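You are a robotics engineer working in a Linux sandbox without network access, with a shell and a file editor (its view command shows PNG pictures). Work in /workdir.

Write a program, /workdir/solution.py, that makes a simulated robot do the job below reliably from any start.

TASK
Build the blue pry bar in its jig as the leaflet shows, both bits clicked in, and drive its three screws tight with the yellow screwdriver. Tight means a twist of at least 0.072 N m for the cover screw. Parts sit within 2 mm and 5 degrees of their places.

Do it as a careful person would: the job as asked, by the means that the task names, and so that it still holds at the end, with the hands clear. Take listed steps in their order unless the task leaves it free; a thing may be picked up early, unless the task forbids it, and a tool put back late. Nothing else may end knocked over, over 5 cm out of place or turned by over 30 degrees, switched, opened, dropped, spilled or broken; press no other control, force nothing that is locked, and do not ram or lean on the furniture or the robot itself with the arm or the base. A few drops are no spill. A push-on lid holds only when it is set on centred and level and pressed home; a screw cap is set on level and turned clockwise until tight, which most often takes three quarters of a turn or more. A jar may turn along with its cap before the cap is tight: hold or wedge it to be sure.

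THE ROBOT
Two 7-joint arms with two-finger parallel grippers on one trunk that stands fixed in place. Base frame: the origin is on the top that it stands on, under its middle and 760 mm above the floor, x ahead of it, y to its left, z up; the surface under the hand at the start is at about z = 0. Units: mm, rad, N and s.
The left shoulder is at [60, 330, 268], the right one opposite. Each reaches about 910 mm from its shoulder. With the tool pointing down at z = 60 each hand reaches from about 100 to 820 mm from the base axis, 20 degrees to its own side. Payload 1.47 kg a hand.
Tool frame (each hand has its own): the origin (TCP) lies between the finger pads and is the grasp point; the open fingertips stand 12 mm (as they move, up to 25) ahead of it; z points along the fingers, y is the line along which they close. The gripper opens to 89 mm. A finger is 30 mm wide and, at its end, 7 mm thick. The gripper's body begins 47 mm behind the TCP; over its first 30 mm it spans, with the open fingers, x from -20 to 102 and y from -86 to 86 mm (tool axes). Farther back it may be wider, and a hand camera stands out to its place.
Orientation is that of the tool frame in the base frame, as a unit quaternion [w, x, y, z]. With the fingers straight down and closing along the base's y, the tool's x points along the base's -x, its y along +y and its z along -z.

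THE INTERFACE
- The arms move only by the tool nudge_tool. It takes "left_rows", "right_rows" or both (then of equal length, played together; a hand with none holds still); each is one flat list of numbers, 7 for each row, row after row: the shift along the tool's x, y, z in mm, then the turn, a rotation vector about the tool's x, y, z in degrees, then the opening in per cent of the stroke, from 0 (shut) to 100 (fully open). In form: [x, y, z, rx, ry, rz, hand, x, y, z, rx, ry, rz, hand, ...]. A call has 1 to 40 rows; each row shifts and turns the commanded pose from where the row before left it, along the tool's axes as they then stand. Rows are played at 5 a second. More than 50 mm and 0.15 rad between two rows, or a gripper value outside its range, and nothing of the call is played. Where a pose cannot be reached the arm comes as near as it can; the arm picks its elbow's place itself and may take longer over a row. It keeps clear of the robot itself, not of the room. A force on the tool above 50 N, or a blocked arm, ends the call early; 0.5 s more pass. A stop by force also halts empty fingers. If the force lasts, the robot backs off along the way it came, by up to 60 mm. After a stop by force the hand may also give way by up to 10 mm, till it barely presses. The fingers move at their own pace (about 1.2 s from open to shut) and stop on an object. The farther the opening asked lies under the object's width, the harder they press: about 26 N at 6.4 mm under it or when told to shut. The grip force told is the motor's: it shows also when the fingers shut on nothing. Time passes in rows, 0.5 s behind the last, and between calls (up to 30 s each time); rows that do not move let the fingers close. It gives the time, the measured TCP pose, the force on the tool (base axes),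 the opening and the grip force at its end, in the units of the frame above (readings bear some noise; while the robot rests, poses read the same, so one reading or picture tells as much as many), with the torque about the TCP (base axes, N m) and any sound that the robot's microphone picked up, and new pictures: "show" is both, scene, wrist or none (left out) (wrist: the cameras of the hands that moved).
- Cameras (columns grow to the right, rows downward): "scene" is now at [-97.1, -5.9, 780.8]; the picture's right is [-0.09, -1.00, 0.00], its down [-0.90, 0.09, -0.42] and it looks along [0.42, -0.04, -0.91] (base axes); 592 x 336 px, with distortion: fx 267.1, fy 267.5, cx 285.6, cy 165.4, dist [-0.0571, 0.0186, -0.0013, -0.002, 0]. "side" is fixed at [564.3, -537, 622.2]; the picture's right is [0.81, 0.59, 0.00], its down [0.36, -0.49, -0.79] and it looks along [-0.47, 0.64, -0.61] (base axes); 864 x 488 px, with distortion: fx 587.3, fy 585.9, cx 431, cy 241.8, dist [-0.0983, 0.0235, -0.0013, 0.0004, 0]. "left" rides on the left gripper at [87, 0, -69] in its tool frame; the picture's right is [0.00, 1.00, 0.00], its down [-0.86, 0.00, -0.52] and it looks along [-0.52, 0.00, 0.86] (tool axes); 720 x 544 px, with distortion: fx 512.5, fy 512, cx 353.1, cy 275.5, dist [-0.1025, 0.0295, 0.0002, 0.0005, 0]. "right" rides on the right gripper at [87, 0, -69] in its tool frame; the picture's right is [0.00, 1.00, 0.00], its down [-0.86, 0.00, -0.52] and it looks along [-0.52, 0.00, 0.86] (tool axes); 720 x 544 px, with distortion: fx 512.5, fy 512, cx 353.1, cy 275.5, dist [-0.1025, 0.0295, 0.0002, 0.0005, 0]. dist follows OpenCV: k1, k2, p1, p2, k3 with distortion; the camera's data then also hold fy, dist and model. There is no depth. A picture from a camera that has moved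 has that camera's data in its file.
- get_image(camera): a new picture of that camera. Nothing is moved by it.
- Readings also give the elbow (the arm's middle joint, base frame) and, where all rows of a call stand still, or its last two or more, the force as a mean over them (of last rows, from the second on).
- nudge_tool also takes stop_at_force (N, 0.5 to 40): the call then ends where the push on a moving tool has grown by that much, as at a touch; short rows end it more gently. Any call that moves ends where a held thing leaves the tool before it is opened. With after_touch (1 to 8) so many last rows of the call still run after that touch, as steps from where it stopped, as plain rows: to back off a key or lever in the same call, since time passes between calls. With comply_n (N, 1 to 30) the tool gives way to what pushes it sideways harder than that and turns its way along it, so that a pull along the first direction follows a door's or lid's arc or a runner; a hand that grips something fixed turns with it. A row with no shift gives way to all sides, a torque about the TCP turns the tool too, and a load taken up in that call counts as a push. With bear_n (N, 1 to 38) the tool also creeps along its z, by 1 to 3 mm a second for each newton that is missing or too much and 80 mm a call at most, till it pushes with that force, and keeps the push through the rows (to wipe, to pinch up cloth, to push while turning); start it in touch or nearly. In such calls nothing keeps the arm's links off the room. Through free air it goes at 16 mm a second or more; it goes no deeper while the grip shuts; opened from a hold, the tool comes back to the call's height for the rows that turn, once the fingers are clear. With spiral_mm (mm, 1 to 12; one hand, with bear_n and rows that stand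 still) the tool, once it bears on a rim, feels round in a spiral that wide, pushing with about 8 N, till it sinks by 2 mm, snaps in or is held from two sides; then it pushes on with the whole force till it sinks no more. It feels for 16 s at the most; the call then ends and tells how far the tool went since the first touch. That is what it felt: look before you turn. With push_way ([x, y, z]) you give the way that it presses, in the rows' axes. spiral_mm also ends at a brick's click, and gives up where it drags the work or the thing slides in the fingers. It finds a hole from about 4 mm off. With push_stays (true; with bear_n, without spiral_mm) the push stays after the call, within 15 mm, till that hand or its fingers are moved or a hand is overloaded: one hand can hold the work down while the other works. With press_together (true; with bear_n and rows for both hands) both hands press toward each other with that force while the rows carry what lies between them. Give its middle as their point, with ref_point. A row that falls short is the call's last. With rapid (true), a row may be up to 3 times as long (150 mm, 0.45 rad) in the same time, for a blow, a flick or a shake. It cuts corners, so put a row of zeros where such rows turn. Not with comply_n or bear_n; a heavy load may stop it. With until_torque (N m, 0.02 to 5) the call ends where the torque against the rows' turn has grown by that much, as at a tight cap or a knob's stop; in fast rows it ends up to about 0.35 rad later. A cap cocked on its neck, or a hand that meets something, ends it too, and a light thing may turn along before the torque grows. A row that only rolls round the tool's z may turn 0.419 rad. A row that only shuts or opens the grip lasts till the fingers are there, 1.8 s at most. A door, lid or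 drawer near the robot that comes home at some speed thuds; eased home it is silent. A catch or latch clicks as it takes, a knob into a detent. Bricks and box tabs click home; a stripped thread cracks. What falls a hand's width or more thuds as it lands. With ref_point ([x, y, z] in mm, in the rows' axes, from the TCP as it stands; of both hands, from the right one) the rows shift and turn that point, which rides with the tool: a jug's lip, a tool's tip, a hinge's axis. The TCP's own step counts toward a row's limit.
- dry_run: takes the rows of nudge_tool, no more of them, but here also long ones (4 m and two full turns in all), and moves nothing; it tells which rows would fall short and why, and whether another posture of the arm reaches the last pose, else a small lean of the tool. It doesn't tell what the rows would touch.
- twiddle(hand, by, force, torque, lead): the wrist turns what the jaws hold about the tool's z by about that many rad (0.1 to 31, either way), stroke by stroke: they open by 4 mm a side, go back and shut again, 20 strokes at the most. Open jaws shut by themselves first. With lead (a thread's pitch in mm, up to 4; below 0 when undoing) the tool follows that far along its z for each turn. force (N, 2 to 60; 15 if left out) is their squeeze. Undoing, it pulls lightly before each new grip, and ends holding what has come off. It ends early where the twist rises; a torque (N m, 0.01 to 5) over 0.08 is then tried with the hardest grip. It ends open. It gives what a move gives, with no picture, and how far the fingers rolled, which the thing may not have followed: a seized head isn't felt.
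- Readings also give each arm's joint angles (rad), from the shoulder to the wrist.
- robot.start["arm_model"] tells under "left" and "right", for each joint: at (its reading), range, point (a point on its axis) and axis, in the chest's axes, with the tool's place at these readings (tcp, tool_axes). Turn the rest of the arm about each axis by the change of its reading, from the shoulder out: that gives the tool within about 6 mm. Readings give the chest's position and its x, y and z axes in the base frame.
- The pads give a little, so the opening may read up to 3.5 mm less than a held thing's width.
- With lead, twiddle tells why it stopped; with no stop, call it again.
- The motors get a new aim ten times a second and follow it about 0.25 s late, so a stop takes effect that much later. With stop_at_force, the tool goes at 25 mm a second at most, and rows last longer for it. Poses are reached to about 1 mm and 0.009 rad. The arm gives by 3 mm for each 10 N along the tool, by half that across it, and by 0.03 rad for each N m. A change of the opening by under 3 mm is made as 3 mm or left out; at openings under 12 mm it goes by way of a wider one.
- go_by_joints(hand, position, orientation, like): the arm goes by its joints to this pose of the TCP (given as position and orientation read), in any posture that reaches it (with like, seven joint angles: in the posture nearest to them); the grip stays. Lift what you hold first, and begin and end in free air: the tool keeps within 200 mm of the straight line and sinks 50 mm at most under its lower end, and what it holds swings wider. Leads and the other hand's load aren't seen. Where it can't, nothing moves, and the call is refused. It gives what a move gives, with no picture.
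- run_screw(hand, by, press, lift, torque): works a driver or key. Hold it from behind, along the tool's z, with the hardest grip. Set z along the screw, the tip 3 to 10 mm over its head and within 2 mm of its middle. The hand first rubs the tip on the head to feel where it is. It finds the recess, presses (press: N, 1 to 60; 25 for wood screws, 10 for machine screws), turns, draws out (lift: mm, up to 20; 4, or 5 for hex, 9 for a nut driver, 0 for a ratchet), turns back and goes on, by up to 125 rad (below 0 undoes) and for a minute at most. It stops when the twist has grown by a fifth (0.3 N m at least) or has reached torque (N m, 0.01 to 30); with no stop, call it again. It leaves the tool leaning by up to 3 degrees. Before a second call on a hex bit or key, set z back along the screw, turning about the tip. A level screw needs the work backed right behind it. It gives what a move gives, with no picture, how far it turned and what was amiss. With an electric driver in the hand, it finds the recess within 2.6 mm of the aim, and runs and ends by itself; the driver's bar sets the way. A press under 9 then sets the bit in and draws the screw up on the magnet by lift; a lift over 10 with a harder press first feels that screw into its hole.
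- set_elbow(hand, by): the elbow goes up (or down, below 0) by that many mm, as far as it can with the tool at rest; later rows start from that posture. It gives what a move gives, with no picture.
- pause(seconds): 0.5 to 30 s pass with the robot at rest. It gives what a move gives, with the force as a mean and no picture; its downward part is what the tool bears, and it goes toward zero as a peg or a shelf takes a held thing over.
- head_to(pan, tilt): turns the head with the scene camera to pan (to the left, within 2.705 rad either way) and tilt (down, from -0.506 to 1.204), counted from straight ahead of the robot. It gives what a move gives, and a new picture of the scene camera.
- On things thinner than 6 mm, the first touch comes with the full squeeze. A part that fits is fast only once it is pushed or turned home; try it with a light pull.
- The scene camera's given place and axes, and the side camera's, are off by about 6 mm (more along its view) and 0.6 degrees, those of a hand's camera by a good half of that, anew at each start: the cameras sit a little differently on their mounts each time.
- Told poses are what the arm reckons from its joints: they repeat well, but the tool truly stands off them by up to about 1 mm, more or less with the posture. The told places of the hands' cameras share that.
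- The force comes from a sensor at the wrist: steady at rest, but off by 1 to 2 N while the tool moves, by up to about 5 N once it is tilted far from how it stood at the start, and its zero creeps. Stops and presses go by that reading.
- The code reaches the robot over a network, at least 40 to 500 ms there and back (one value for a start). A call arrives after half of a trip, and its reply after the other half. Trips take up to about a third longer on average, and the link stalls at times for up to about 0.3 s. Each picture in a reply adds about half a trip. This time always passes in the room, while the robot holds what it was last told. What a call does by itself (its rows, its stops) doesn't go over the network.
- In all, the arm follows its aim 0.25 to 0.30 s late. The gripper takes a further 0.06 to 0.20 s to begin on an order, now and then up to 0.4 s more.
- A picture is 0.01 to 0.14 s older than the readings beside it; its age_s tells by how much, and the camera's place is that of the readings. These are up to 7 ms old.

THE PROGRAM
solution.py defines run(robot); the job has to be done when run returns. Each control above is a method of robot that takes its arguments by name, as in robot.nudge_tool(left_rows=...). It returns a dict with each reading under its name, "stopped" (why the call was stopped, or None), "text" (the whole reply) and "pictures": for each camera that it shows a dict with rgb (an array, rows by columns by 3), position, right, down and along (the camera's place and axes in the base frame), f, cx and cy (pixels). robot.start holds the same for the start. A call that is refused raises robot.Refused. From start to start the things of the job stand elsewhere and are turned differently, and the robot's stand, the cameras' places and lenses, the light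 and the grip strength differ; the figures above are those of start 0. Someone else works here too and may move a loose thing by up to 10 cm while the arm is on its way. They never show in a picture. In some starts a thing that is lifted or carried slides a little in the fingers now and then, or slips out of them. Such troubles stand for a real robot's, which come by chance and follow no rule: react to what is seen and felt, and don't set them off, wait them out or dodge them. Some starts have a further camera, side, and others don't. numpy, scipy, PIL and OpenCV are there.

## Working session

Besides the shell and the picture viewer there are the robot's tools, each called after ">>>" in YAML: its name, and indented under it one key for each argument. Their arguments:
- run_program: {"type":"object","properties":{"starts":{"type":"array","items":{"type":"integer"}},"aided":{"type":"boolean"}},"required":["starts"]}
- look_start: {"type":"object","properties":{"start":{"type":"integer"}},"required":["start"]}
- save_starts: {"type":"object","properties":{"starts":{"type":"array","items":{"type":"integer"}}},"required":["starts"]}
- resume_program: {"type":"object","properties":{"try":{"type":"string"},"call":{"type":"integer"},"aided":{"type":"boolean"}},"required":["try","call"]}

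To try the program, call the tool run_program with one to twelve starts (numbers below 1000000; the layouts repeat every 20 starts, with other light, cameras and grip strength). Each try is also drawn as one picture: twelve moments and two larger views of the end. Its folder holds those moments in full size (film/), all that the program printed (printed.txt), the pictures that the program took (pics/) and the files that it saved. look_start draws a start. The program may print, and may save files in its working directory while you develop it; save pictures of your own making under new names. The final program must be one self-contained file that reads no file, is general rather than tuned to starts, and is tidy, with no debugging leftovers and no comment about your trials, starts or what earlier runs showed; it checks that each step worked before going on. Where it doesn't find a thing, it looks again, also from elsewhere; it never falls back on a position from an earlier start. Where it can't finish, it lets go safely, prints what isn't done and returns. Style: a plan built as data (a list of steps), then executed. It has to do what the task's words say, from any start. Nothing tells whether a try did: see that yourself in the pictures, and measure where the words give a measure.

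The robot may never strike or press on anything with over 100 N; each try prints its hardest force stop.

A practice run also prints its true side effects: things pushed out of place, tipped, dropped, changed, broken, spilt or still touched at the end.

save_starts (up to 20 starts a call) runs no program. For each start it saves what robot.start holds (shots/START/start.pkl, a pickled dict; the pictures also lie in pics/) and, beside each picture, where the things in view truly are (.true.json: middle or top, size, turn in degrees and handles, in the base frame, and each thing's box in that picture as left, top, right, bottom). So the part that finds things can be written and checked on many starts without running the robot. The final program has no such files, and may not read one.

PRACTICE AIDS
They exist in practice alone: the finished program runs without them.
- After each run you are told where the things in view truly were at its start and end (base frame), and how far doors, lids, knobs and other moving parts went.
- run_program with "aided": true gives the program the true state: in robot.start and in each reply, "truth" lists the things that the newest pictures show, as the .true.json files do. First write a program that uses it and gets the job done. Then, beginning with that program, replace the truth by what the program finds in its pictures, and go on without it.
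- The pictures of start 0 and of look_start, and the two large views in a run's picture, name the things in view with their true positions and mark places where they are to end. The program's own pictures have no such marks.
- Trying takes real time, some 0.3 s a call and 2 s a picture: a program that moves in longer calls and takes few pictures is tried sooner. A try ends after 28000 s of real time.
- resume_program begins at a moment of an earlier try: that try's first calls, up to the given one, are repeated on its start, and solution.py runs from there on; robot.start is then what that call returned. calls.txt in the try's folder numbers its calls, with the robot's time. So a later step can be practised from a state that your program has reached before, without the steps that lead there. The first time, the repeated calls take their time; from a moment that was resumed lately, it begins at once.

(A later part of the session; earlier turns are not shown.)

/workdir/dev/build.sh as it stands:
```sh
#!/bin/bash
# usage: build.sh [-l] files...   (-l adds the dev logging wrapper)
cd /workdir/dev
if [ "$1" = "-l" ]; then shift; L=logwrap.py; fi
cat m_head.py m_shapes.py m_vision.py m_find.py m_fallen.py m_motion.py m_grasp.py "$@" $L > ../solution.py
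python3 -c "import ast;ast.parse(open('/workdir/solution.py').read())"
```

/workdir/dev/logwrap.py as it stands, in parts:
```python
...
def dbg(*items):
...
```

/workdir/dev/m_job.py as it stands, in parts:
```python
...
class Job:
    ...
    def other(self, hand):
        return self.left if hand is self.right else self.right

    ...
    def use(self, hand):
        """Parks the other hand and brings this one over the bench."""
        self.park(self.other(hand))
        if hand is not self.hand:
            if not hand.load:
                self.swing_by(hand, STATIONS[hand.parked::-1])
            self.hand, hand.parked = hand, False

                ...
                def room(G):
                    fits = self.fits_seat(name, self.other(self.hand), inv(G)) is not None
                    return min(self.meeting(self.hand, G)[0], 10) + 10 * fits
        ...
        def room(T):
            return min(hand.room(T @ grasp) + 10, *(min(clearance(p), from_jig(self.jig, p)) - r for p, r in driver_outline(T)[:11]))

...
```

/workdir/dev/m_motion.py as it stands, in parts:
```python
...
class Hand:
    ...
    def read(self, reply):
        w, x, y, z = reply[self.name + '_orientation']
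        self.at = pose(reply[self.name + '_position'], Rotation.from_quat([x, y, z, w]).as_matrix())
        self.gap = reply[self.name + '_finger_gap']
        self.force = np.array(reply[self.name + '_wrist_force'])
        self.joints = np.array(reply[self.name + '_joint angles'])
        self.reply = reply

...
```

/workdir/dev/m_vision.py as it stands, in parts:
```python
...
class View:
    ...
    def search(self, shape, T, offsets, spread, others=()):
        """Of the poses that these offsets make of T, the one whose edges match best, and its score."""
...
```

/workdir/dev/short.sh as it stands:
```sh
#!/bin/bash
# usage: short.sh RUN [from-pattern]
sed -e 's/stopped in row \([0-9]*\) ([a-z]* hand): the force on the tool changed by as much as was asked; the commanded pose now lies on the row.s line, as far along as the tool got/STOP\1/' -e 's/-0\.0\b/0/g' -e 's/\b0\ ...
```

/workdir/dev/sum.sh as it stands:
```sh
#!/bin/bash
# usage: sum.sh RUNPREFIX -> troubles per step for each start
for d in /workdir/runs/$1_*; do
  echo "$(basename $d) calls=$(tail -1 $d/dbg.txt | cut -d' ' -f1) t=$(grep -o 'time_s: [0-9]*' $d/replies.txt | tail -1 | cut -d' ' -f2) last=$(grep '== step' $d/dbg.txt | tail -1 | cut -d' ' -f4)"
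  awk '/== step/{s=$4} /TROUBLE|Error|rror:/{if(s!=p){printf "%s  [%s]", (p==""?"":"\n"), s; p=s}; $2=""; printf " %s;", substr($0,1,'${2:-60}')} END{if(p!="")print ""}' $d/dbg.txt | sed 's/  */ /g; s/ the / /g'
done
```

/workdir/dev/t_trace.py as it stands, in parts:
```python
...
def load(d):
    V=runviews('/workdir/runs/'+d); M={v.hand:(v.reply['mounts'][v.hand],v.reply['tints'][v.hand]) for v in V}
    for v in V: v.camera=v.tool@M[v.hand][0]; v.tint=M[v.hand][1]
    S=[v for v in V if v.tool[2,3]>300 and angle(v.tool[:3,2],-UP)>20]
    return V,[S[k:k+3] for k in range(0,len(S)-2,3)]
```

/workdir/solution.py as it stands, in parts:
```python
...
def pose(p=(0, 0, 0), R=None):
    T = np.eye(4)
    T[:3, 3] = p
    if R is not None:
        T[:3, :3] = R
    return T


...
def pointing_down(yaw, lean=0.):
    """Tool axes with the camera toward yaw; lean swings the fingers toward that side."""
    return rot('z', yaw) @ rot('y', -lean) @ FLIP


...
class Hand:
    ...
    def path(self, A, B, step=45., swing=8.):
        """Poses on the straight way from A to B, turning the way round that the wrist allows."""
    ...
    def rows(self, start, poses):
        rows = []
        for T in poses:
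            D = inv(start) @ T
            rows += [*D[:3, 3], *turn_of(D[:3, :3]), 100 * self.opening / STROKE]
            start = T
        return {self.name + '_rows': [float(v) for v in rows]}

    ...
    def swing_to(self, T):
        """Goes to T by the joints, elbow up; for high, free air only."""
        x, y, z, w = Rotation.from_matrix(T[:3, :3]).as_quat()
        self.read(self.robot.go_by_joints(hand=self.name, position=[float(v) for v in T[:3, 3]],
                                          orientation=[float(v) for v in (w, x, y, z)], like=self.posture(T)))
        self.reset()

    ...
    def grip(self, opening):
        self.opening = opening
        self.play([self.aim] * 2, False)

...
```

View /tmp/a.png

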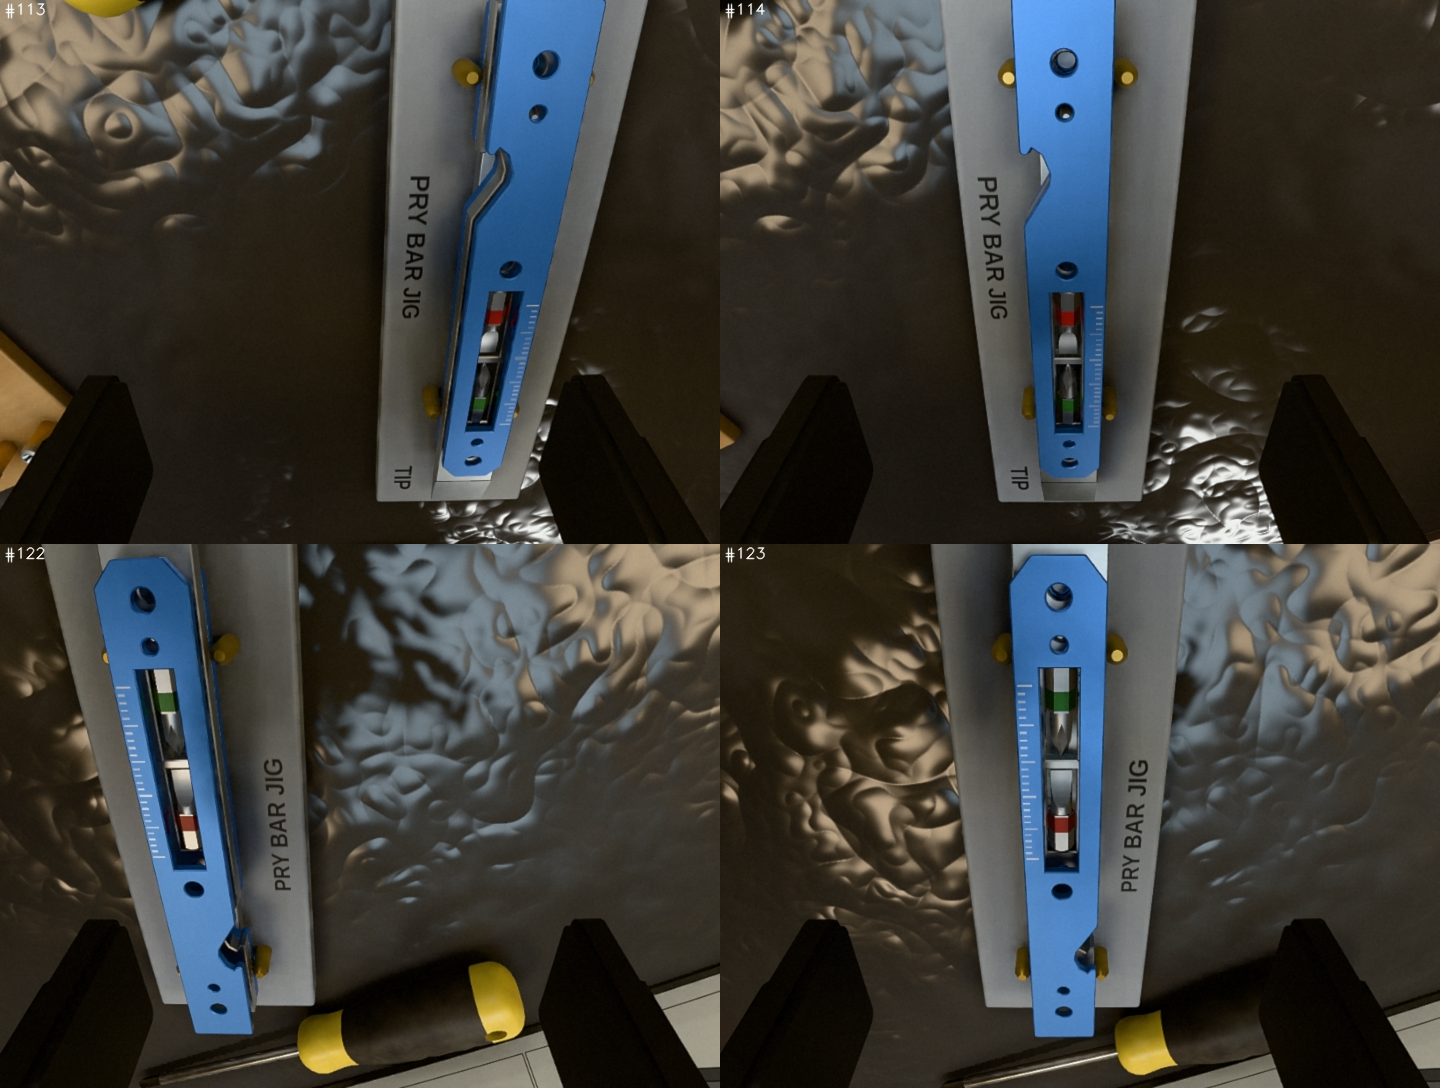

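```bash
cd /workdir; cat > dev/t_short.py <<'E'
import re,glob,collections,sys
out=collections.defaultdict(list)
for d in sorted(sum((glob.glob('/workdir/runs/%s_*'%p) for p in sys.argv[1:]),[])):
    try: dbg=open(d+'/dbg.txt').read().split('\n')
    except: continue
    name=None; seq=[]
    for i,l in enumerate(dbg):
        m=re.search(r"== step \d+ \('(.*)',\)",l)
        if m: name=m.group(1); seq=[]
        if '   short ' in l: seq.append('%.1f%s'%(float(l.split()[2]),'S' if 'stopped' in l else ''))
        if (' placed ' in l or 'TROUBLE' in l) and seq:
            ok=' placed ' in l and '== step' in dbg[i+1]
            out[name].append('>'.join(seq[-3:])+('' if ok else '!')); seq=[]
for k,v in out.items(): print(k,':',' '.join(v))
E
python3 dev/t_short.py 02[0-9] 03[0-9]
```

```text
back plate : 0.8S 1.0S -0.1! 0.3 0.7 0.9 1.4S 2.0S>1.8S 4.9S>4.3S>1.4S 3.4S>0.0S 1.3S 0.6 0.8 0.7S 0.6 0.7S 0.1 0.6S 0.9S 4.1S>3.1S>0.4 0.5 1.5 2.7S>0.2 0.8 0.4 0.8 0.6S 1.0S 1.4S 0.1
core : -0.3 0.2 12.4S>12.3S>1.1S 8.8S>-0.3 -0.5 0.1 -0.1 9.8S>0.6 0.0 0.1 7.3S>8.8S>-0.4 -0.7 -0.1 -0.0 0.4 -0.6 -0.1 -0.1 8.3S>-0.5 12.1S>12.9S>14.8S! -0.2 8.8S>-0.0 -0.6 0.0 -0.0 -0.1 0.2S 0.2 0.2
red bit : -0.2 0.2 0.7S 0.1 0.1 0.9 0.3 0.9 0.3 0.3 0.3 1.0 1.1 0.9S 0.3 1.2 -0.2! 0.6 1.4S 0.1! -0.2 0.7 0.8 -0.1 0.3 1.1S 0.0 0.5
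green bit : 0.8 1.6S 0.7S -0.2 1.1S 1.1 0.2 0.3S 0.3 0.7 0.9 1.6S -0.2 0.3 -0.1! 0.0 0.2 0.6 -0.1 0.1 0.5 0.5 0.1 0.4 0.2 0.2 -0.2 1.2S
cover plate : 1.0S 1.2S 0.3 1.1S 0.2S 0.7S 0.1 0.4S 0.1 0.4 -0.0 -0.5 -0.1 -0.1 -0.1 3.0S>-0.1 1.0S 0.6 1.4 -0.3 0.9 1.1S!
clip : 1.7S! 4.2S! 1.2 1.0 0.5S 1.1S 0.2 0.3 0.4 1.0 0.3 0.6 0.7 1.2 0.4 3.1S>2.6S>0.3 -0.5S! 1.6 0.8 1.0 0.5 5.6S>4.7S>4.6S! 5.8S>5.8S>6.0S! 6.2S>3.2S>1.8S
rear screw : 0.7 10.8S>11.0S>2.1S! 13.6S>13.3S! 1.2 9.6S>-0.1S -0.3 -0.2 12.1S>8.4S>11.8S! -0.6S -1.1 0.2 -0.1 -0.0 0.1S -0.7 -0.2S -0.4 -0.1 -0.5 0.8 -0.1
middle screw : -0.3 1.0 -0.0 0.8 0.5 0.7 1.7S -0.2 0.3 0.0 -0.3 -0.3 -0.4 0.2 0.4 8.1S>7.5S>3.6S
front screw : -0.1 0.2 6.0S>-0.8 0.5 0.8 -0.7! -0.3 0.1 -0.1 -0.1 -0.9! -0.4 -0.6! 1.0
```

```bash
cd /workdir; dev/sum.sh 037_start410 90 | cut -c1-900; grep -n "out of reach\|would meet" runs/037_start410/replies.txt | cut -c1-420 | head -12
```

```text
037_start410_* calls= t= last=
7318:left hand out of reach, approached as far as the arm can: row 2 (row 2: the arm would meet the other arm; short by 15.0 mm and 0.0 rad)
7999:left hand out of reach, approached as far as the arm can: row 13 (row 13: the arm would meet the other arm; short by 17.0 mm and 0.087 rad)
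8382:left hand out of reach, approached as far as the arm can: row 10 (row 10: the arm would meet the other arm; short by 16.0 mm and 0.122 rad)
8765:left hand out of reach, approached as far as the arm can: row 31 (row 31: the arm would meet the other arm; short by 8.0 mm and 0.14 rad)
8812:left hand out of reach, approached as far as the arm can: row 1 (row 1: the arm would meet the other arm; short by 6.0 mm and 0.0 rad)
8859:left hand out of reach, approached as far as the arm can: row 1 (row 1: the arm would meet the other arm; short by 6.0 mm and 0.0 rad)
8906:left hand out of reach, approached as far as the arm can: row 1 (row 1: the arm would meet the other arm; short by 6.0 mm and 0.0 rad)
8953:left hand out of reach, approached as far as the arm can: row 1 (row 1: the arm would meet the other arm; short by 6.0 mm and 0.0 rad)
9000:left hand out of reach, approached as far as the arm can: row 1 (row 1: the arm would meet the other arm; short by 6.0 mm and 0.0 rad)
9047:left hand out of reach, approached as far as the arm can: row 1 (row 1: the arm would meet the other arm; short by 6.0 mm and 0.0 rad)
9094:left hand out of reach, approached as far as the arm can: row 1 (row 1: the arm would meet the other arm; short by 6.0 mm and 0.0 rad)
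9141:left hand out of reach, approached as far as the arm can: row 1 (row 1: the arm would meet the other arm; short by 6.0 mm and 0.0 rad)tail: cannot open '/workdir/runs/037_start410_*/dbg.txt' for reading: No such file or directory
grep: /workdir/runs/037_start410_*/replies.txt: No such file or directory
grep: /workdir/runs/037_start410_*/dbg.txt: No such file or directory
awk: fatal: cannot open file `/workdir/runs/037_start410_*/dbg.txt' for reading: No such file or directory
```

```bash
cd /workdir; cat dev/x_reach2.py | head -60; grep -h "out of reach\|would meet" runs/0[23]*/replies.txt | sed 's/[0-9.]\+/N/g' | sort | uniq -c | sort -rn | head -12 | cut -c1-400
```

```text
def run(robot):
    import re
    L, R = Hand(robot, 'left'), Hand(robot, 'right')
    for h in (L, R):
        h.go(raised(h.aim, max(0, 340 - h.aim[2, 3])))
    for A, B in ((R, L),):
        s = A.side
        B.swing_to(pose((290, 730 * B.side, 330), pointing_down(60 * B.side)))
        for park in (115, 130, 150):
            p = A.shoulder + (460 * np.cos(np.radians(park)), 460 * s * np.sin(np.radians(park)), 62)
            A.swing_to(pose(p, pointing_down(park * s)))
            B.swing_to(pose((250, 0, 250), pointing_down(70 * s)))
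            B.opening = 88
            def limit(at, rs):
                first = B.path(B.aim, at(rs[0]), 200, 30)
                text = robot.dry_run(**B.rows(B.aim, first + [at(r) for r in rs]))['text']
                m = re.search(r'row (\d+)', text)
                if not m: return 'all'
                k = int(m.group(1)) - len(first) - 1
                return int(rs[k - 1]) if k > 0 else 'none'
            for a in (15, -5, -30, -55):
                d = np.array([np.cos(np.radians(a)), s * np.sin(np.radians(a)), 0])
                out = []
                for z, yaw, lean in ((28, 90, 0), (42, -90, 0), (82, 90, 0), (105, 90, 0), (150, 90, 0), (42, 0, 0)):
                    out.append(limit(lambda r: pose(A.shoulder * (1, 1, 0) + r * d + (0, 0, z), pointing_down(yaw * s, lean)), np.arange(200, 120, -3)))
                print(B.name, 'park', park, 'a', a, out)
            B.swing_to(pose((290, 100 * B.side, 330), pointing_down(0)))
        A.swing_to(pose((290, 730 * s, 330), pointing_down(60 * s)))
     46 left hand out of reach, approached as far as the arm can: row N (row N: the arm would meet the other arm; short by N mm and N rad)
      7 right hand out of reach, approached as far as the arm can: row N (row N: the arm would meet the robot's body; short by N mm and N rad)
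      5 left hand out of reach, approached as far as the arm can: row N (row N: the arm is stretched; short by N mm and N rad)
      2 right hand out of reach, approached as far as the arm can: row N (row N: the arm would meet the other arm; short by N mm and N rad)
```

```bash
cd /workdir; dev/sum.sh 037 90 | grep -A12 start410 | cut -c1-700 | head -9; grep -n "shift \|slide \|slid " runs/037_start410/dbg.txt | cut -c1-150; dev/short.sh 037_start410 '== step 12' 150 | grep -v '   jig\|survey\|first\|second\|rests' | head -50
```

```text
037_start410 calls= t=1196 last=17
 [3] #25 a finger met something at screwdriver;
 [5] #94 back plate is not where it was; #104 back plate is not where it was; #134 a finger met something at back plate;
 [12] #298 jig met something; #329 left hand stopped short: out of reach;
 [14] #360 left hand stopped short: out of reach; #377 left hand stopped short: out of reach; #394 left hand stopped short: out of reach; #396 left hand stopped short: out of reach; #398 left hand stopped short: out of reach; #400 left hand stopped short: out of reach; #402 left hand stopped short: out of reach; #404 left hand stopped short: out of reach;
 [15] #406 left hand stopped short: out of reach; #408 left hand stopped short: out of reach; #410 left hand stopped short: out of reach; #412 left hand stopped short: out of reach; #414 left hand stopped short: out of reach; #416 left hand stopped short: out of reach; #418 left hand stopped short: out of reach; #420 left hand stopped short: out of reach;
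 [16] #421 left hand stopped short: out of reach; #422 left hand stopped short: out of reach; #423 left hand stopped short: out of reach; #424 left hand stopped short: out of reach; #425 left hand stopped short: out of reach; #426 left hand stopped short: out of reach; #427 left hand stopped short: out of reach; #428 left hand stopped short: out of reach;
 [17] AttributeError: object has no attribute 'held';
037_start412 calls=#466 t=1540 last=22
10:#17 shift None
17:#32 shift None
23:#51 shift [60.0, 0.0, 0.0]
24:#51 slide right [98.7 -0.0 28.5|180.0 -20.0 180.0] 19.76
26:#57   slid 2.72 [-5.7, -0.4, -8.1] 66.40 None
28:#61 shift [16.0, 0.0, 0.0]
29:#67 slide left [50.0 0.0 24.5|180.0 0.0 180.0] 41.32
31:#73   slid 7.45 [-8.8, 3.2, 1.8] 65.90 None
141:#288 shift [12.0, 0.0, 0.0]
142:#288 slide left [0.0 0.0 24.5|180.0 0.0 180.0] 17.63
144:#294   slid 10.45 [-8.0, 0.7, -4.4] 65.90 None
149:#305 shift [12.0, 0.0, 0.0]
150:#305 slide left [0.0 0.0 24.5|180.0 0.0 180.0] 20.04
152:#311   slid 9.51 [-8.8, 3.4, -1.8] 65.90 None
#288 == step 12 ('clip',) cpu 177
#288 shift [12.0, 0, 0]
#288 slide left [0 0 24.5|180.0 0 180.0] 17.63
#294   slid 10.45 [-8.0, 0.7, -4.4] 65.90 None
#298 TROUBLE the jig met something
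#305 jig 1.23 [226.7 -281.3 -1.3|0.2 0 89.8] 0.90 [226.8 -281.3 -1.5|0.1 0 89.9]
#305 shift [12.0, 0, 0]
#305 slide left [0 0 24.5|180.0 0 180.0] 20.04
#311   slid 9.51 [-8.8, 3.4, -1.8] 65.90 None
#315   hand left -90.04 -0.44
#320   gripped -0.81 10.70 [0.4, -0.2, 0.8] [161.6 34.5 41.6|-179.8 0.3 -90.2]
#323   held 0.70 [-1.6 0 -2.0|0 0.1 0] 10.70
#324   hover off [0.3 -0.3 0.5|0.2 0 0.3]
#325   short -0.54 [0.8, 0.2, -0.5] STOP6 [-0.3 0 1.0|0.2 0 0.3]
#329 TROUBLE the left hand stopped short: out of reach
#336 jig 0.89 [229.1 -281.9 -0.4|0.3 0.2 89.2] 0.88 [229.1 -281.9 -0.6|0.3 0.3 89.2]
#338   placed 0.62 0.94 [0.6 -0.3 0.2|0.1 0.3 0.1] [0 -0.3 0.2|0.1 0.3 0.5]
#338 == step 13 note_bench cpu 210
#348 == step 14 ('rear screw',) cpu 210
#353   hand left 0.00 3.48
#358   gripped 0.24 8.80 [0.6, -0.2, -0.4] [161.5 -106.9 45.9|180.0 0 -0.1]
#360 TROUBLE the left hand stopped short: out of reach
#370 jig 0.89 [230.1 -282.3 0.1|-0.1 0.3 89.4] 0.89 [230.1 -282.2 0.3|-0.1 0.3 89.4]
#370   hand left 30.00 2.72
#375   gripped 0.26 8.80 [0.7, -0.4, -0.4] [143.8 -146.2 44.0|179.9 0.3 30.0]
#377 TROUBLE the left hand stopped short: out of reach
#387 jig 0.88 [229.7 -281.8 0.3|0.2 0.2 89.3] 0.87 [229.7 -281.8 0.3|0.2 0.2 89.3]
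#387   hand left -150.00 3.31
#392   gripped -0.68 8.80 [0.9, -0.2, -0.5] [145.6 -147.5 42.9|179.8 0.1 -150.0]
#394 TROUBLE the left hand stopped short: out of reach
#396 TROUBLE the left hand stopped short: out of reach
#398 TROUBLE the left hand stopped short: out of reach
#400 TROUBLE the left hand stopped short: out of reach
#402 TROUBLE the left hand stopped short: out of reach
#404 TROUBLE the left hand stopped short: out of reach
#404 == step 15 recover cpu 220
#406 TROUBLE the left hand stopped short: out of reach
#408 TROUBLE the left hand stopped short: out of reach
#410 TROUBLE the left hand stopped short: out of reach
#412 TROUBLE the left hand stopped short: out of reach
#414 TROUBLE the left hand stopped short: out of reach
#416 TROUBLE the left hand stopped short: out of reach
#418 TROUBLE the left hand stopped short: out of reach
#420 TROUBLE the left hand stopped short: out of reach
#420 == step 16 slide_jig_back cpu 220
#421 TROUBLE the left hand stopped short: out of reach
#422 TROUBLE the left hand stopped short: out of reach
#423 TROUBLE the left hand stopped short: out of reach
#424 TROUBLE the left hand stopped short: out of reach
#425 TROUBLE the left hand stopped short: out of reach
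```

```bash
cd /workdir; cat > dev/x_reach3.py <<'E'


def run(robot):
    import re, pickle
    job = Job(robot)
    out = []
    for B in (job.left, job.right):
        A = job.other(B); s = A.side
        job.use(B)
        B.swing_to(pose((280, 100 * s, 250), pointing_down(70 * s)))
        for opening, zs in ((88.9, (50, 95)), (10, (82,))):
            B.grip(opening)
            for a in (-45, -25, -10, 0, 10):
                d = np.array([np.cos(np.radians(a)), s * np.sin(np.radians(a)), 0])
                for z in zs:
                    row = []
                    for yaw in range(0, 360, 45):
                        at = lambda r: pose(A.shoulder * (1, 1, 0) + r * d + (0, 0, z), pointing_down(yaw * s))
                        rs = np.arange(236, 125, -4)
                        first = B.path(B.aim, at(rs[0]), 200, 30)
                        text = robot.dry_run(**B.rows(B.aim, first + [at(r) for r in rs]))['text']
                        m = re.search(r'row (\d+)', text)
                        ks = sorted({int(k) - len(first) - 1 for k in re.findall(r'row (\d+)', text)})
                        why = re.findall(r'row (\d+): ([^;]*)', text)
                        meet = [int(k) - len(first) - 1 for k, w in why if 'meet' in w]
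                        k = min(meet) if meet else len(rs)
                        r = int(rs[k - 1]) if k > 0 else 999
                        row.append('%d(%+d)' % (r, B.room(at(r))) if r < 999 else 'x')
                        out.append((B.name, opening, a, z, yaw, r, text))
                    print(B.name[0], int(opening), 'a', a, 'z', z, *row, file=open('dbg.txt', 'a'))
    pickle.dump(out, open('reach.pkl', 'wb'))
E
dev/build.sh m_job.py x_reach3.py; printf '\n\ndef dbg(*a): pass\n' >> solution.py
```

```text
(no output)
```

```bash
cd /workdir; sed -i 's/np.arange(236, 125, -4)/np.arange(228, 130, -4)/' solution.py dev/x_reach3.py
```

```text
(no output)
```

>>> run_program:
  starts: [410]

```text
start 410: the program ran to its end; ended at 77 s after 256 calls; force stops 0; side effects: none; picture: runs/038_start410/film.png
truly, at the start (base frame, mm): pry bar jig middle [167.0, -279.0, 15.0], turned 96.0 degrees; pry bar back plate middle [196.0, 19.0, 24.0], turned -94.0 degrees; pry bar core middle [246.0, -35.0, 19.0], turned -90.0 degrees; pry bar cover plate middle [288.0, -29.0, 17.0], turned -90.0 degrees; pocket clip middle [162.0, 39.0, 19.0], turned -90.0 degrees; red banded bit middle [162.0, -15.0, 19.0], turned -90.0 degrees; green banded bit middle [162.0, -45.0, 19.0], turned -90.0 degrees; cover screw middle [162.0, -79.0, 18.0], turned -90.0 degrees; cover screw middle [162.0, -107.0, 18.0], turned -90.0 degrees; cover screw middle [144.0, -146.0, 16.0], turned -70.0 degrees; pry bar leaflet middle [425.0, -200.0, 133.0], turned -90.0 degrees; parts board middle [225.0, -35.0, 11.0], turned -90.0 degrees; cross screwdriver middle [258.0, -371.0, 15.0], turned -91.0 degrees; steel parts dish middle [310.0, 205.0, 21.0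], turned -90.0 degrees; threadlocker cap middle [535.0, -530.0, 67.0], turned -80.0 degrees; size eight star bit middle [422.0, -582.0, 23.0], turned 0.0 degrees
truly, at the end (base frame, mm): pry bar jig middle [167.0, -279.0, 15.0], turned 96.0 degrees; pry bar back plate middle [196.0, 19.0, 24.0], turned -94.0 degrees; pry bar core middle [246.0, -35.0, 19.0], turned -90.0 degrees; pry bar cover plate middle [288.0, -29.0, 17.0], turned -90.0 degrees; pocket clip middle [162.0, 39.0, 19.0], turned -90.0 degrees; red banded bit middle [162.0, -15.0, 19.0], turned -90.0 degrees; green banded bit middle [162.0, -45.0, 19.0], turned -90.0 degrees; cover screw middle [162.0, -79.0, 18.0], turned -90.0 degrees; cover screw middle [162.0, -107.0, 18.0], turned -90.0 degrees; cover screw middle [144.0, -146.0, 16.0], turned -70.0 degrees; steel parts dish middle [310.0, 205.0, 21.0], turned -90.0 degrees; parts board middle [225.0, -35.0, 11.0], turned -90.0 degrees; vernier calliper middle [168.0, 252.0, 3.0], turned -90.0 degrees; calliper slide middle [180.0, 299.0, 4.0], slid to -0.0 (shut 0.0, open 100.0); kitchen scale tare button middle [277.0, 381.0, 19.0], slid to -0.0 (shut 0.0, open 2.0); pry bar leaflet middle [425.0, -200.0, 133.0], turned -90.0 degrees
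truly, parts that move: calliper slide slides from 0 (shut) to 100 (open) mm: -0 at the start, -0 to -0 on the way, -0 at the end; surface cleaner bottle trigger turns from 0 (shut) to 20 (open) degrees: -0 at the start, -0 to -0 on the way, -0 at the end; kitchen scale tare button slides from 0 (shut) to 2 (open) mm: -0 at the start, -0 to -0 on the way, -0 at the end
```

```bash
cd /workdir; cat runs/038_start410/dbg.txt; python3 -c "
import pickle;o=pickle.load(open('runs/038_start410/reach.pkl','rb'));print(o[50][-1][:600])"
```

```text
l 88 a -45 z 50 132(-12) 152(+8) 132(-16) 176(-36) 132(-16) 152(+8) 132(-12) 132(-12)
l 88 a -45 z 95 132(-12) 152(+8) 132(-16) 176(-36) 132(-16) 152(+8) 132(-12) 132(-12)
l 88 a -25 z 50 132(-18) 152(+5) 140(-8) 172(-26) 156(-33) 152(+5) 140(-8) 132(-18)
l 88 a -25 z 95 136(-13) 152(+5) 136(-13) 164(-33) 160(-29) 152(+5) 136(-13) 140(-8)
l 88 a -10 z 50 132(-33) 140(-24) 156(-7) 144(-25) 180(-28) 140(-24) 156(-7) 132(-33)
l 88 a -10 z 95 152(-11) 152(-11) 156(-7) 152(-19) 172(-36) 156(-7) 156(-7) 152(-11)
l 88 a 0 z 50 148(-21) 148(-21) 160(-9) 148(-21) 180(-32) 148(-21) 160(-9) 148(-21)
l 88 a 0 z 95 164(-5) 164(-5) 164(-5) 160(-9) 172(-40) 160(-9) 164(-5) 160(-9)
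l 88 a 10 z 50 132(-33) 132(-33) 132(-33) 132(-33) 132(-73) 132(-34) 132(-33) 132(-33)
l 88 a 10 z 95 132(-33) 132(-33) 132(-33) 132(-33) 132(-73) 132(-34) 132(-33) 132(-33)
l 10 a -45 z 82 132(-12) 132(-12) 132(-16) 172(-40) 132(-16) 132(-12) 132(-12) 132(-12)
l 10 a -25 z 82 136(-13) 136(-13) 132(-18) 172(-26) 156(-33) 136(-13) 136(-13) 136(-13)
l 10 a -10 z 82 148(-16) 148(-16) 148(-16) 152(-19) 176(-32) 152(-11) 148(-16) 152(-11)
l 10 a 0 z 82 160(-9) 160(-9) 160(-9) 156(-13) 176(-36) 156(-13) 160(-9) 160(-9)
l 10 a 10 z 82 132(-33) 132(-33) 132(-33) 132(-33) 132(-73) 132(-34) 132(-33) 132(-33)
r 88 a -45 z 50 132(-12) 152(+8) 132(-16) 176(-36) 132(-16) 152(+8) 132(-12) 132(-12)
r 88 a -45 z 95 132(-12) 152(+8) 132(-16) 176(-36) 132(-16) 152(+8) 132(-12) 132(-12)
r 88 a -25 z 50 132(-18) 152(+5) 140(-8) 176(-22) 156(-33) 152(+5) 140(-8) 132(-18)
r 88 a -25 z 95 140(-8) 152(+5) 136(-13) 164(-33) 160(-29) 152(+5) 140(-8) 140(-8)
r 88 a -10 z 50 132(-33) 140(-24) 156(-7) 148(-22) 180(-28) 140(-24) 156(-7) 132(-33)
r 88 a -10 z 95 152(-11) 152(-11) 156(-7) 152(-19) 172(-36) 156(-7) 156(-7) 152(-11)
r 88 a 0 z 50 148(-21) 148(-21) 160(-9) 148(-21) 180(-32) 148(-21) 160(-9) 148(-21)
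r 88 a 0 z 95 164(-5) 164(-5) 164(-5) 160(-9) 172(-40) 160(-9) 164(-5) 168(-1)
r 88 a 10 z 50 132(-33) 132(-33) 132(-33) 132(-33) 132(-73) 132(-34) 132(-33) 132(-33)
r 88 a 10 z 95 132(-33) 132(-33) 132(-33) 132(-33) 132(-73) 132(-34) 132(-33) 132(-33)
r 10 a -45 z 82 132(-12) 132(-12) 132(-16) 172(-40) 132(-16) 132(-12) 132(-12) 132(-12)
r 10 a -25 z 82 136(-13) 136(-13) 132(-18) 172(-26) 156(-33) 136(-13) 136(-13) 136(-13)
r 10 a -10 z 82 148(-16) 148(-16) 148(-16) 152(-19) 176(-32) 152(-11) 148(-16) 152(-11)
r 10 a 0 z 82 160(-9) 160(-9) 160(-9) 156(-13) 180(-32) 156(-13) 160(-9) 160(-9)
r 10 a 10 z 82 132(-33) 132(-33) 132(-33) 132(-33) 132(-73) 132(-34) 132(-33) 132(-33)
left hand would fall short: row 21, 22, 23, 24, 25, 26, 27 (row 21: the arm would meet the robot's body; short by 4.0 mm and 0.0 rad; no clear posture reaches the last pose from here)
```

```bash
cd /workdir; for n in 70 329 360 394; do awk -v n="#$n " 'index($0,n)==1{p=1;print substr($0,1,120);next} /^#/{p=0} p&&/position:|joint angles|elbow|out of reach/&&!/chest/' runs/037_start410/replies.txt; done; python3 -c "
import pickle,re;o=pickle.load(open('runs/038_start410/reach.pkl','rb'))
for x in o:
    if x[0]=='left' and x[2]==10 and x[1]>50: print(x[3:5],x[-1][:250])
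" | head -8; grep -m3 -A14 "go_by_joints" runs/038_start410/calls.txt | head -5 | cut -c1-300
```

```text
#70 nudge_tool {'left_rows': '14 rows, last [0.0, 0.0, 0.0, 0.0, 0.0, -0.0, 90.0]', 'stop_at_force': 5}
left_position: [216.0, -233.1, 24.8]
left_joint angles: [1.091, 0.663, 0.239, 1.742, -0.215, 0.761, -0.094]
left_elbow: [151.0, 127.7, 467.1]
right_position: [-216.8, -684.5, 389.8]
right_joint angles: [-2.121, -0.075, -0.106, 1.658, -0.009, 1.559, 0.005]
right_elbow: [38.8, -353.1, 563.9]
#329 nudge_tool {'left_rows': '3 rows, last [0.0, 0.0, 0.0, 0.0, 0.0, 0.0, 100.0]', 'show': 'wrist'}
left_position: [243.4, -352.5, 94.6]
left_joint angles: [1.344, 1.054, -0.087, 0.815, 0.084, 1.276, 2.841]
left_elbow: [127.1, 58.2, 367.9]
left hand out of reach, approached as far as the arm can: row 2 (row 2: the arm would meet the other arm; short by 15.0 mm and 0.0 rad)
right_position: [-216.7, -684.2, 389.9]
right_joint angles: [-2.133, -0.075, -0.094, 1.66, -0.01, 1.56, 0.005]
right_elbow: [40.1, -352.9, 564.0]
#360 nudge_tool {'left_rows': '15 rows, last [0.0, 0.0, 0.0, 0.0, 0.0, 0.0, 0.0]'}
left_position: [230.8, -345.8, 91.6]
left_joint angles: [1.241, 0.993, 0.164, 0.939, -0.145, 1.22, 2.848]
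left_elbow: [141.1, 68.1, 385.0]
left hand out of reach, approached as far as the arm can: row 13 (row 13: the arm would meet the other arm; short by 17.0 mm and 0.087 rad)
right_position: [-216.2, -684.7, 389.6]
right_joint angles: [-2.126, -0.075, -0.099, 1.66, -0.009, 1.559, 0.01]
right_elbow: [40.2, -353.1, 564.1]
#394 nudge_tool {'left_rows': '33 rows, last [0.0, 0.0, 0.0, 0.0, 0.0, 0.0, 0.0]'}
left_position: [226.0, -354.2, 90.4]
left_joint angles: [0.969, 1.215, 0.962, 0.822, -0.901, 1.414, 3.051]
left_elbow: [186.0, 71.1, 342.1]
left hand out of reach, approached as far as the arm can: row 31 (row 31: the arm would meet the other arm; short by 8.0 mm and 0.14 rad)
right_position: [-216.2, -684.7, 389.6]
right_joint angles: [-2.122, -0.075, -0.103, 1.66, -0.009, 1.559, 0.01]
right_elbow: [40.2, -353.1, 564.1]
(50, 0) left hand would fall short: row 3, 4, 5, 6, 7, 21, 22, 23, 24, 25, 26, 27, 28 (row 3: the arm is stretched; short by 13.0 mm and 0.052 rad; no clear posture reaches the last pose from here; it does with the tool turned by [-0.262, 0.0, 0.0] rad about
(50, 45) left hand would fall short: row 2, 3, 4, 5, 6, 20, 21, 22, 23, 24, 25, 26, 27 (row 2: the arm is stretched; short by 13.0 mm and 0.017 rad; no clear posture reaches the last pose from here; it does with the tool turned by [-0.262, 0.0, 0.0] rad about
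(50, 90) left hand would fall short: row 2, 3, 4, 5, 6, 7, 20, 21, 22, 23, 24, 25, 26, 27 (row 2: the arm is stretched; short by 13.0 mm and 0.017 rad; no clear posture reaches the last pose from here)
(50, 135) left hand would fall short: row 3, 4, 5, 6, 7, 8, 20, 21, 22, 23, 24, 25, 26, 27, 28 (row 3: the arm is stretched; short by 13.0 mm and 0.035 rad; no clear posture reaches the last pose from here)
(50, 180) left hand would fall short: row 4, 5, 6, 7, 8, 9, 18, 19, 20, 21, 22, 23, 24, 25, 26, 27, 28, 29 (row 4: the arm is stretched; short by 12.0 mm and 0.052 rad; no clear posture reaches the last pose from here)
(50, 225) left hand would fall short: row 6, 7, 8, 9, 10, 11, 24, 25, 26, 27, 28, 29, 30, 31 (row 6: the arm is stretched; short by 13.0 mm and 0.105 rad; no clear posture reaches the last pose from here; it does with the tool turned by [-0.192, 0.192, 0.0] ra
(50, 270) left hand would fall short: row 6, 7, 8, 9, 10, 11, 24, 25, 26, 27, 28, 29, 30, 31 (row 6: the arm is stretched; short by 13.0 mm and 0.105 rad; no clear posture reaches the last pose from here)
(50, 315) left hand would fall short: row 4, 5, 6, 7, 8, 21, 22, 23, 24, 25, 26, 27, 28, 29 (row 4: the arm is stretched; short by 13.0 mm and 0.07 rad; no clear posture reaches the last pose from here)
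1 3.7 s go_by_joints
2 6.9 s go_by_joints
3 8.4 s nudge_tool
4 11.8 s go_by_joints
5 13.3 s go_by_joints
```

```bash
cd /workdir; cat > /tmp/r.py <<'E'
import pickle,re,numpy as np
o=pickle.load(open('runs/038_start410/reach.pkl','rb'))
for x in o:
    if x[0]=='left' and x[2] in (0,10) and x[1]>50 and x[3]==95:
        rows=[int(k) for k in re.findall(r'\d+',x[-1].split('(')[0])]; last=rows[-1]
        print(x[2:5],[132+4*(last-1-k) for k in rows[:-1]][:16],x[-1].split('(')[1][:60])
E
python3 /tmp/r.py; python3 - <<'E'
import re
t=open('/workdir/runs/037_start410/replies.txt').read()
for n in (327,328,329,359,360,376,377):
    b=re.search(r'^#%s .*?(?=^#\d|\Z)'%n,t,re.S|re.M).group(0)
    print(n,[l[5:] for l in b.split('\n') if l.startswith(('left_pos','left_ori','left_joint','left hand'))])
E
```

```text
(0, 95, 0) [156, 152, 148, 144, 140, 136, 132] row 21: the arm would meet the other arm; short by 6.0 mm an
(0, 95, 45) [156, 152, 148, 144, 140, 136, 132] row 20: the arm would meet the other arm; short by 4.0 mm an
(0, 95, 90) [156, 152, 148, 144, 140, 136, 132] row 20: the arm would meet the other arm; short by 4.0 mm an
(0, 95, 135) [152, 148, 144, 140, 136, 132] row 22: the arm would meet the other arm; short by 6.0 mm an
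(0, 95, 180) [164, 160, 156, 152, 148, 144, 140, 136, 132] row 20: the arm would meet the robot's body; short by 5.0 mm
(0, 95, 225) [152, 148, 144, 140, 136, 132] row 25: the arm would meet the other arm; short by 4.0 mm an
(0, 95, 270) [156, 152, 148, 144, 140, 136, 132] row 24: the arm would meet the other arm; short by 4.0 mm an
(0, 95, 315) [152, 148, 144, 140, 136, 132] row 23: the arm would meet the other arm; short by 4.0 mm an
(10, 95, 0) [228, 224, 220, 216, 212, 208, 204, 200, 176, 160, 156, 152, 148, 144, 140, 136] row 3: the arm is stretched; short by 18.0 mm and 0.07 rad; 
(10, 95, 45) [228, 224, 220, 216, 212, 208, 204, 176, 164, 160, 156, 152, 148, 144, 140, 136] row 2: the arm is stretched; short by 17.0 mm and 0.017 rad;
(10, 95, 90) [228, 224, 220, 216, 212, 208, 204, 176, 172, 168, 164, 160, 156, 152, 148, 144] row 2: the arm is stretched; short by 17.0 mm and 0.017 rad;
(10, 95, 135) [228, 224, 220, 216, 212, 208, 204, 200, 160, 156, 152, 148, 144, 140, 136, 132] row 3: the arm is stretched; short by 18.0 mm and 0.07 rad; 
(10, 95, 180) [228, 224, 220, 216, 212, 208, 204, 164, 160, 156, 152, 148, 144, 140, 136, 132] row 4: the arm is stretched; short by 17.0 mm and 0.105 rad;
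(10, 95, 225) [228, 224, 220, 216, 212, 208, 204, 176, 160, 156, 152, 148, 144, 140, 136, 132] row 6: the arm is stretched; short by 17.0 mm and 0.14 rad; 
(10, 95, 270) [228, 224, 220, 216, 212, 208, 204, 172, 168, 164, 160, 156, 152, 148, 144, 140] row 6: the arm is stretched; short by 17.0 mm and 0.157 rad;
(10, 95, 315) [228, 224, 220, 216, 212, 208, 204, 176, 160, 156, 152, 148, 144, 140, 136, 132] row 4: the arm is stretched; short by 16.0 mm and 0.105 rad;
327 ['position: [228.8, -335.8, 81.3]', 'orientation: [-0.001, 0.71, 0.705, -0.003]', 'joint angles: [1.37, 0.939, -0.087, 1.059, 0.082, 1.147, 2.848]']
328 ['position: [274.0, -344.6, 94.5]', 'orientation: [-0.001, 0.71, 0.705, -0.003]', 'joint angles: [1.299, 1.065, -0.087, 0.798, 0.086, 1.283, 2.796]']
329 ['position: [243.4, -352.5, 94.6]', 'orientation: [-0.001, 0.71, 0.705, -0.003]', 'joint angles: [1.344, 1.054, -0.087, 0.815, 0.084, 1.276, 2.841]', 'hand out of reach, approached as far as the arm can: row 2 (row 2: the arm would meet the other arm; short by 15.0 mm and 0.0 rad)']
359 ['position: [161.5, -107.0, 60.7]', 'orientation: [0.0, 1.0, -0.001, 0.0]', 'joint angles: [0.819, 0.243, 0.518, 2.316, -0.206, 0.625, 1.491]']
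360 ['position: [230.8, -345.8, 91.6]', 'orientation: [-0.001, 0.743, 0.67, -0.001]', 'joint angles: [1.241, 0.993, 0.164, 0.939, -0.145, 1.22, 2.848]', 'hand out of reach, approached as far as the arm can: row 13 (row 13: the arm would meet the other arm; short by 17.0 mm and 0.087 rad)']
376 ['position: [143.3, -146.6, 59.9]', 'orientation: [0.001, 0.966, 0.258, -0.001]', 'joint angles: [1.215, 0.311, 0.183, 2.185, -0.087, 0.651, 1.981]']
377 ['position: [230.8, -345.9, 91.6]', 'orientation: [0.003, 0.752, 0.659, 0.002]', 'joint angles: [1.222, 0.99, 0.204, 0.951, -0.188, 1.213, 2.84]', 'hand out of reach, approached as far as the arm can: row 10 (row 10: the arm would meet the other arm; short by 16.0 mm and 0.122 rad)']
```

```bash
cd /workdir; python3 - <<'E'
import re
t=open('/workdir/runs/037_start410/replies.txt').read()
for n in (329,330,331,360,361,362,394,395,396,397,398,421):
    b=re.search(r'^#%s .*?(?=^#\d|\Z)'%n,t,re.S|re.M).group(0)
    print(b.split('\n')[0][:60],[l[5:] for l in b.split('\n') if l.startswith(('left_pos','left hand','time'))],[l for l in b.split('\n') if 'command' in l])
E
grep -h -B1 -A1 "out of reach" runs/037_start410/replies.txt | sed -n 1,3p | cut -c1-300; grep -n -A12 "^#396" runs/037_start410/replies.txt | tail -5 | cut -c1-200; awk '/^#396/{p=1} /^#397/{p=0} p' runs/037_start410/replies.txt | tail -8 | cut -c1-300
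```

```text
#329 nudge_tool {'left_rows': '3 rows, last [0.0, 0.0, 0.0,  ['s: 981.0', 'position: [243.4, -352.5, 94.6]', 'hand out of reach, approached as far as the arm can: row 2 (row 2: the arm would meet the other arm; short by 15.0 mm and 0.0 rad)'] []
#330 nudge_tool {'left_rows': '2 rows, last [0.0, 0.0, 0.0,  ['s: 982.2', 'position: [243.4, -352.5, 94.3]'] []
#331 nudge_tool {'left_rows': '2 rows, last [0.0, 0.0, 0.0,  ['s: 983.3', 'position: [243.4, -352.5, 94.3]'] []
#360 nudge_tool {'left_rows': '15 rows, last [0.0, 0.0, 0.0, ['s: 1064.2', 'position: [230.8, -345.8, 91.6]', 'hand out of reach, approached as far as the arm can: row 13 (row 13: the arm would meet the other arm; short by 17.0 mm and 0.087 rad)'] []
#361 nudge_tool {'left_rows': '2 rows, last [0.0, 0.0, 0.0,  ['s: 1065.3', 'position: [231.2, -346.3, 92.0]'] []
#362 nudge_tool {'left_rows': '15 rows, last [0.0, 0.0, 0.0, ['s: 1069.0', 'position: [160.8, -107.7, 60.9]'] []
#394 nudge_tool {'left_rows': '33 rows, last [0.0, 0.0, 0.0, ['s: 1161.2', 'position: [226.0, -354.2, 90.4]', 'hand out of reach, approached as far as the arm can: row 31 (row 31: the arm would meet the other arm; short by 8.0 mm and 0.14 rad)'] []
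#395 nudge_tool {'left_rows': '2 rows, last [0.0, 0.0, 0.0,  ['s: 1162.3', 'position: [225.9, -354.1, 90.4]'] []
#396 nudge_tool {'left_rows': '34 rows, last [0.0, 0.0, 0.0, ['s: 1163.3', 'position: [225.9, -354.1, 90.4]', 'hand out of reach, approached as far as the arm can: row 1 (row 1: the arm would meet the other arm; short by 6.0 mm and 0.0 rad)'] []
#397 nudge_tool {'left_rows': '2 rows, last [0.0, 0.0, 0.0,  ['s: 1164.4', 'position: [226.0, -354.1, 90.4]'] []
#398 nudge_tool {'left_rows': '34 rows, last [0.0, 0.0, 0.0, ['s: 1165.3', 'position: [225.9, -354.1, 90.4]', 'hand out of reach, approached as far as the arm can: row 1 (row 1: the arm would meet the other arm; short by 6.0 mm and 0.0 rad)'] []
#421 nudge_tool {'left_rows': '35 rows, last [0.0, 0.0, 0.0, ['s: 1190.4', 'position: [225.9, -354.1, 90.4]', 'hand out of reach, approached as far as the arm can: row 1 (row 1: the arm would meet the other arm; short by 30.0 mm and 0.0 rad)'] []
left_elbow: [127.1, 58.2, 367.9]
left hand out of reach, approached as far as the arm can: row 2 (row 2: the arm would meet the other arm; short by 15.0 mm and 0.0 rad)
right_position: [-216.7, -684.2, 389.9]
8810-left_joint angles: [0.969, 1.215, 0.962, 0.824, -0.901, 1.414, 3.049]
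8811-left_elbow: [186.0, 71.1, 342.1]
8812-left hand out of reach, approached as far as the arm can: row 1 (row 1: the arm would meet the other arm; short by 6.0 mm and 0.0 rad)
8813-right_position: [-216.2, -684.7, 389.6]
8814-right_orientation: [0.0, -0.438, 0.899, 0.001]
right_finger_gap: 88.8
right_grip_force: 0.2
right_joint angles: [-2.122, -0.075, -0.103, 1.66, -0.009, 1.559, 0.01]
right_elbow: [40.2, -353.1, 564.1]
left joints allow a turn about the tool's z of: [2.094, 0.0]
chest position: [-0.0, -0.0, 268.0]
chest axes: [[1.0, 0.0, 0.0], [0.0, 1.0, 0.0], [0.0, 0.0, 1.0]]
head pan, tilt: [-0.246, 1.169]
```

```bash
cd /workdir; dev/short.sh 037_start410 '== step 5' 170 | sed -n '1,/== step 6/p' | grep -v '   jig' | head -42
```

```text
#87 == step 5 ('back plate',) cpu 28
#87 back plate survey 0.98 [195.4 17.3 5.8|-0.1 0.4 -93.1] 0.52 [199.2 12.6 24.5|0 0 86.9] 0.50 [199.3 -0.8 23.3|0.1 0 -93.0]
#92   hand left 86.89 8.96
#93   first 0.54 [193.8 15.5 11.7|0 0.2 -92.0] 0.38 [282.4 -14.7 27.9|0 -0.1 89.9]
#94   second 0.17 [194.9 17.2 14.7|-0.1 1.3 -92.3]
#94 TROUBLE the back plate is not where it was
#101 jig 1.17 [225.2 -281.6 0.5|0.1 -0.1 91.0] 0.79 [224.9 -281.4 0.8|0.2 -0.1 90.8]
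#101 back plate survey 1.12 [196.4 21.9 27.6|-0.1 0.1 -93.6] 0.89 [196.7 22.6 17.7|0.2 -0.4 86.4] 0.59 [192.4 -37.3 0.6|0 -0.1 86.3] 0.43 [199.5 73.4 9.3|0 -0.1 -93.7]
#101   hand left -93.70 9.21
#102   first 0.62 [200.4 3.0 33.7|0 0.2 -91.9] 0.48 [194.5 18.1 12.9|0 -0.1 -91.8]
#102   hand left 88.09 9.21
#103   first 0.56 [189.6 11.7 -0.1|-0.1 -0.6 -91.4] 0.36 [205.8 40.6 41.6|-0.2 0.2 88.4]
#104   second 0.18 [194.0 17.5 11.5|0 -0.7 -91.4]
#104 TROUBLE the back plate is not where it was
#111 jig 1.34 [227.0 -282.1 0.1|0.4 0.2 90.6] 0.94 [227.0 -282.1 0.1|0.4 0.1 90.6]
#113   placed 0.10 0.19 [0.4 -0.2 4.4|0 -0.1 0.1] [0.4 -0.2 4.4|0 -0.1 0.1]
#123 back plate rummaged 0.16 [196.0 18.6 8.8|-1.5 0.3 -93.3] 0.16 [196.0 18.4 8.6|-0.2 0 -93.2] 0.14 [196.5 18.4 17.4|179.9 -0.2 -93.2] 0.14 [196.5 18.4 17.4|179.9 0.1 -
#123   grip 152 left 24.75 [195.0 -10.5 33.3|178.5 0.3 -93.3] 22.00 12 2.00 True True
#131   close 0.49 [195.7 19.8 15.6|2.4 6.0 -93.9] 0.40 [195.7 19.4 18.8|0.1 3.1 -93.7] 0.39 [195.6 19.4 16.2|-0.9 0.4 -93.6]
#131   grip 419 left 28.76 [192.7 -11.2 35.4|-177.6 6.0 -93.9] 22.00 12 5.00 True False
#134 TROUBLE a finger met something at the back plate
#141 jig 1.28 [225.6 -282.4 0.4|0.6 0.1 90.7] 0.93 [225.6 -282.4 0.4|0.6 0.1 90.7]
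#143   placed 0.12 0.19 [0.5 0.1 4.2|0 0 0.1] [0.5 0.1 4.2|0 0 0.1]
#153 back plate rummaged 0.20 [197.5 19.1 15.4|-0.2 1.5 -93.4] 0.19 [197.5 19.2 15.1|-0.1 0.2 -93.2] 0.18 [197.6 17.7 21.1|179.5 -0.1 -93.1] 0.18 [196.9 26.4 5.9|-0.1 -1.
#153   grip 445 left 19.88 [196.2 -4.3 37.9|179.8 1.5 -93.4] 22.00 12 3.50 True False
#161   close 0.48 [195.7 19.8 16.5|1.4 4.7 -93.9] 0.45 [195.7 19.5 18.1|0.2 4.0 -93.8] 0.37 [195.7 19.4 16.9|-0.8 0.3 -93.5]
#161   grip 312 left 16.61 [198.1 56.3 41.5|-180.0 0 -93.9] 22.09 12 4.60 False False
#165   gripped 0.85 22.10 [-0.3, -0.3, -0.1] [198.4 56.0 42.4|179.9 0.1 -94.0]
#180 back plate rummaged 0.46 [204.9 -30.4 15.4|-1.0 -0.1 -89.9] 0.45 [204.9 -30.3 15.5|-0.6 -0.8 -89.9] 0.41 [205.1 -29.6 22.7|-2.6 3.5 -90.1] 0.37 [204.5 -25.5 12.5|-2.
#180   grip 373 left 27.60 [205.3 -28.8 40.5|-179.0 0.1 90.1] 22.00 12 2.00 True True
#188   close 0.60 [203.4 -30.2 15.5|0.1 -0.1 -89.9] 0.59 [203.6 -30.2 15.9|1.8 0.1 -90.0] 0.39 [203.5 -30.3 19.5|179.7 -0.1 -89.9]
#188   grip 474 left 32.10 [203.4 -28.5 37.6|179.9 0.1 90.1] 22.00 12 5.50 True False
#192   gripped 0.99 22.10 [0.3, -0.2, -0.7] [203.4 -28.4 38.5|180.0 0.2 89.8]
#195   held 0.77 [-0.2 0 0|0 0.2 -0.4] 22.10
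#196   hover off [0.2 -0.3 -0.9|0 0 -0.2]
#197   short 0.39 [0.1, -0.5, -1.1] None [-0.1 -0.1 0.1|0 0 -0.1]
#201   placed 0.93 0.98 [-0.1 0.4 -0.5|-0.1 -0.1 0.2] [-0.1 0.4 -0.5|-0.1 -0.1 0.2]
#201 == step 6 ('core',) cpu 158
```

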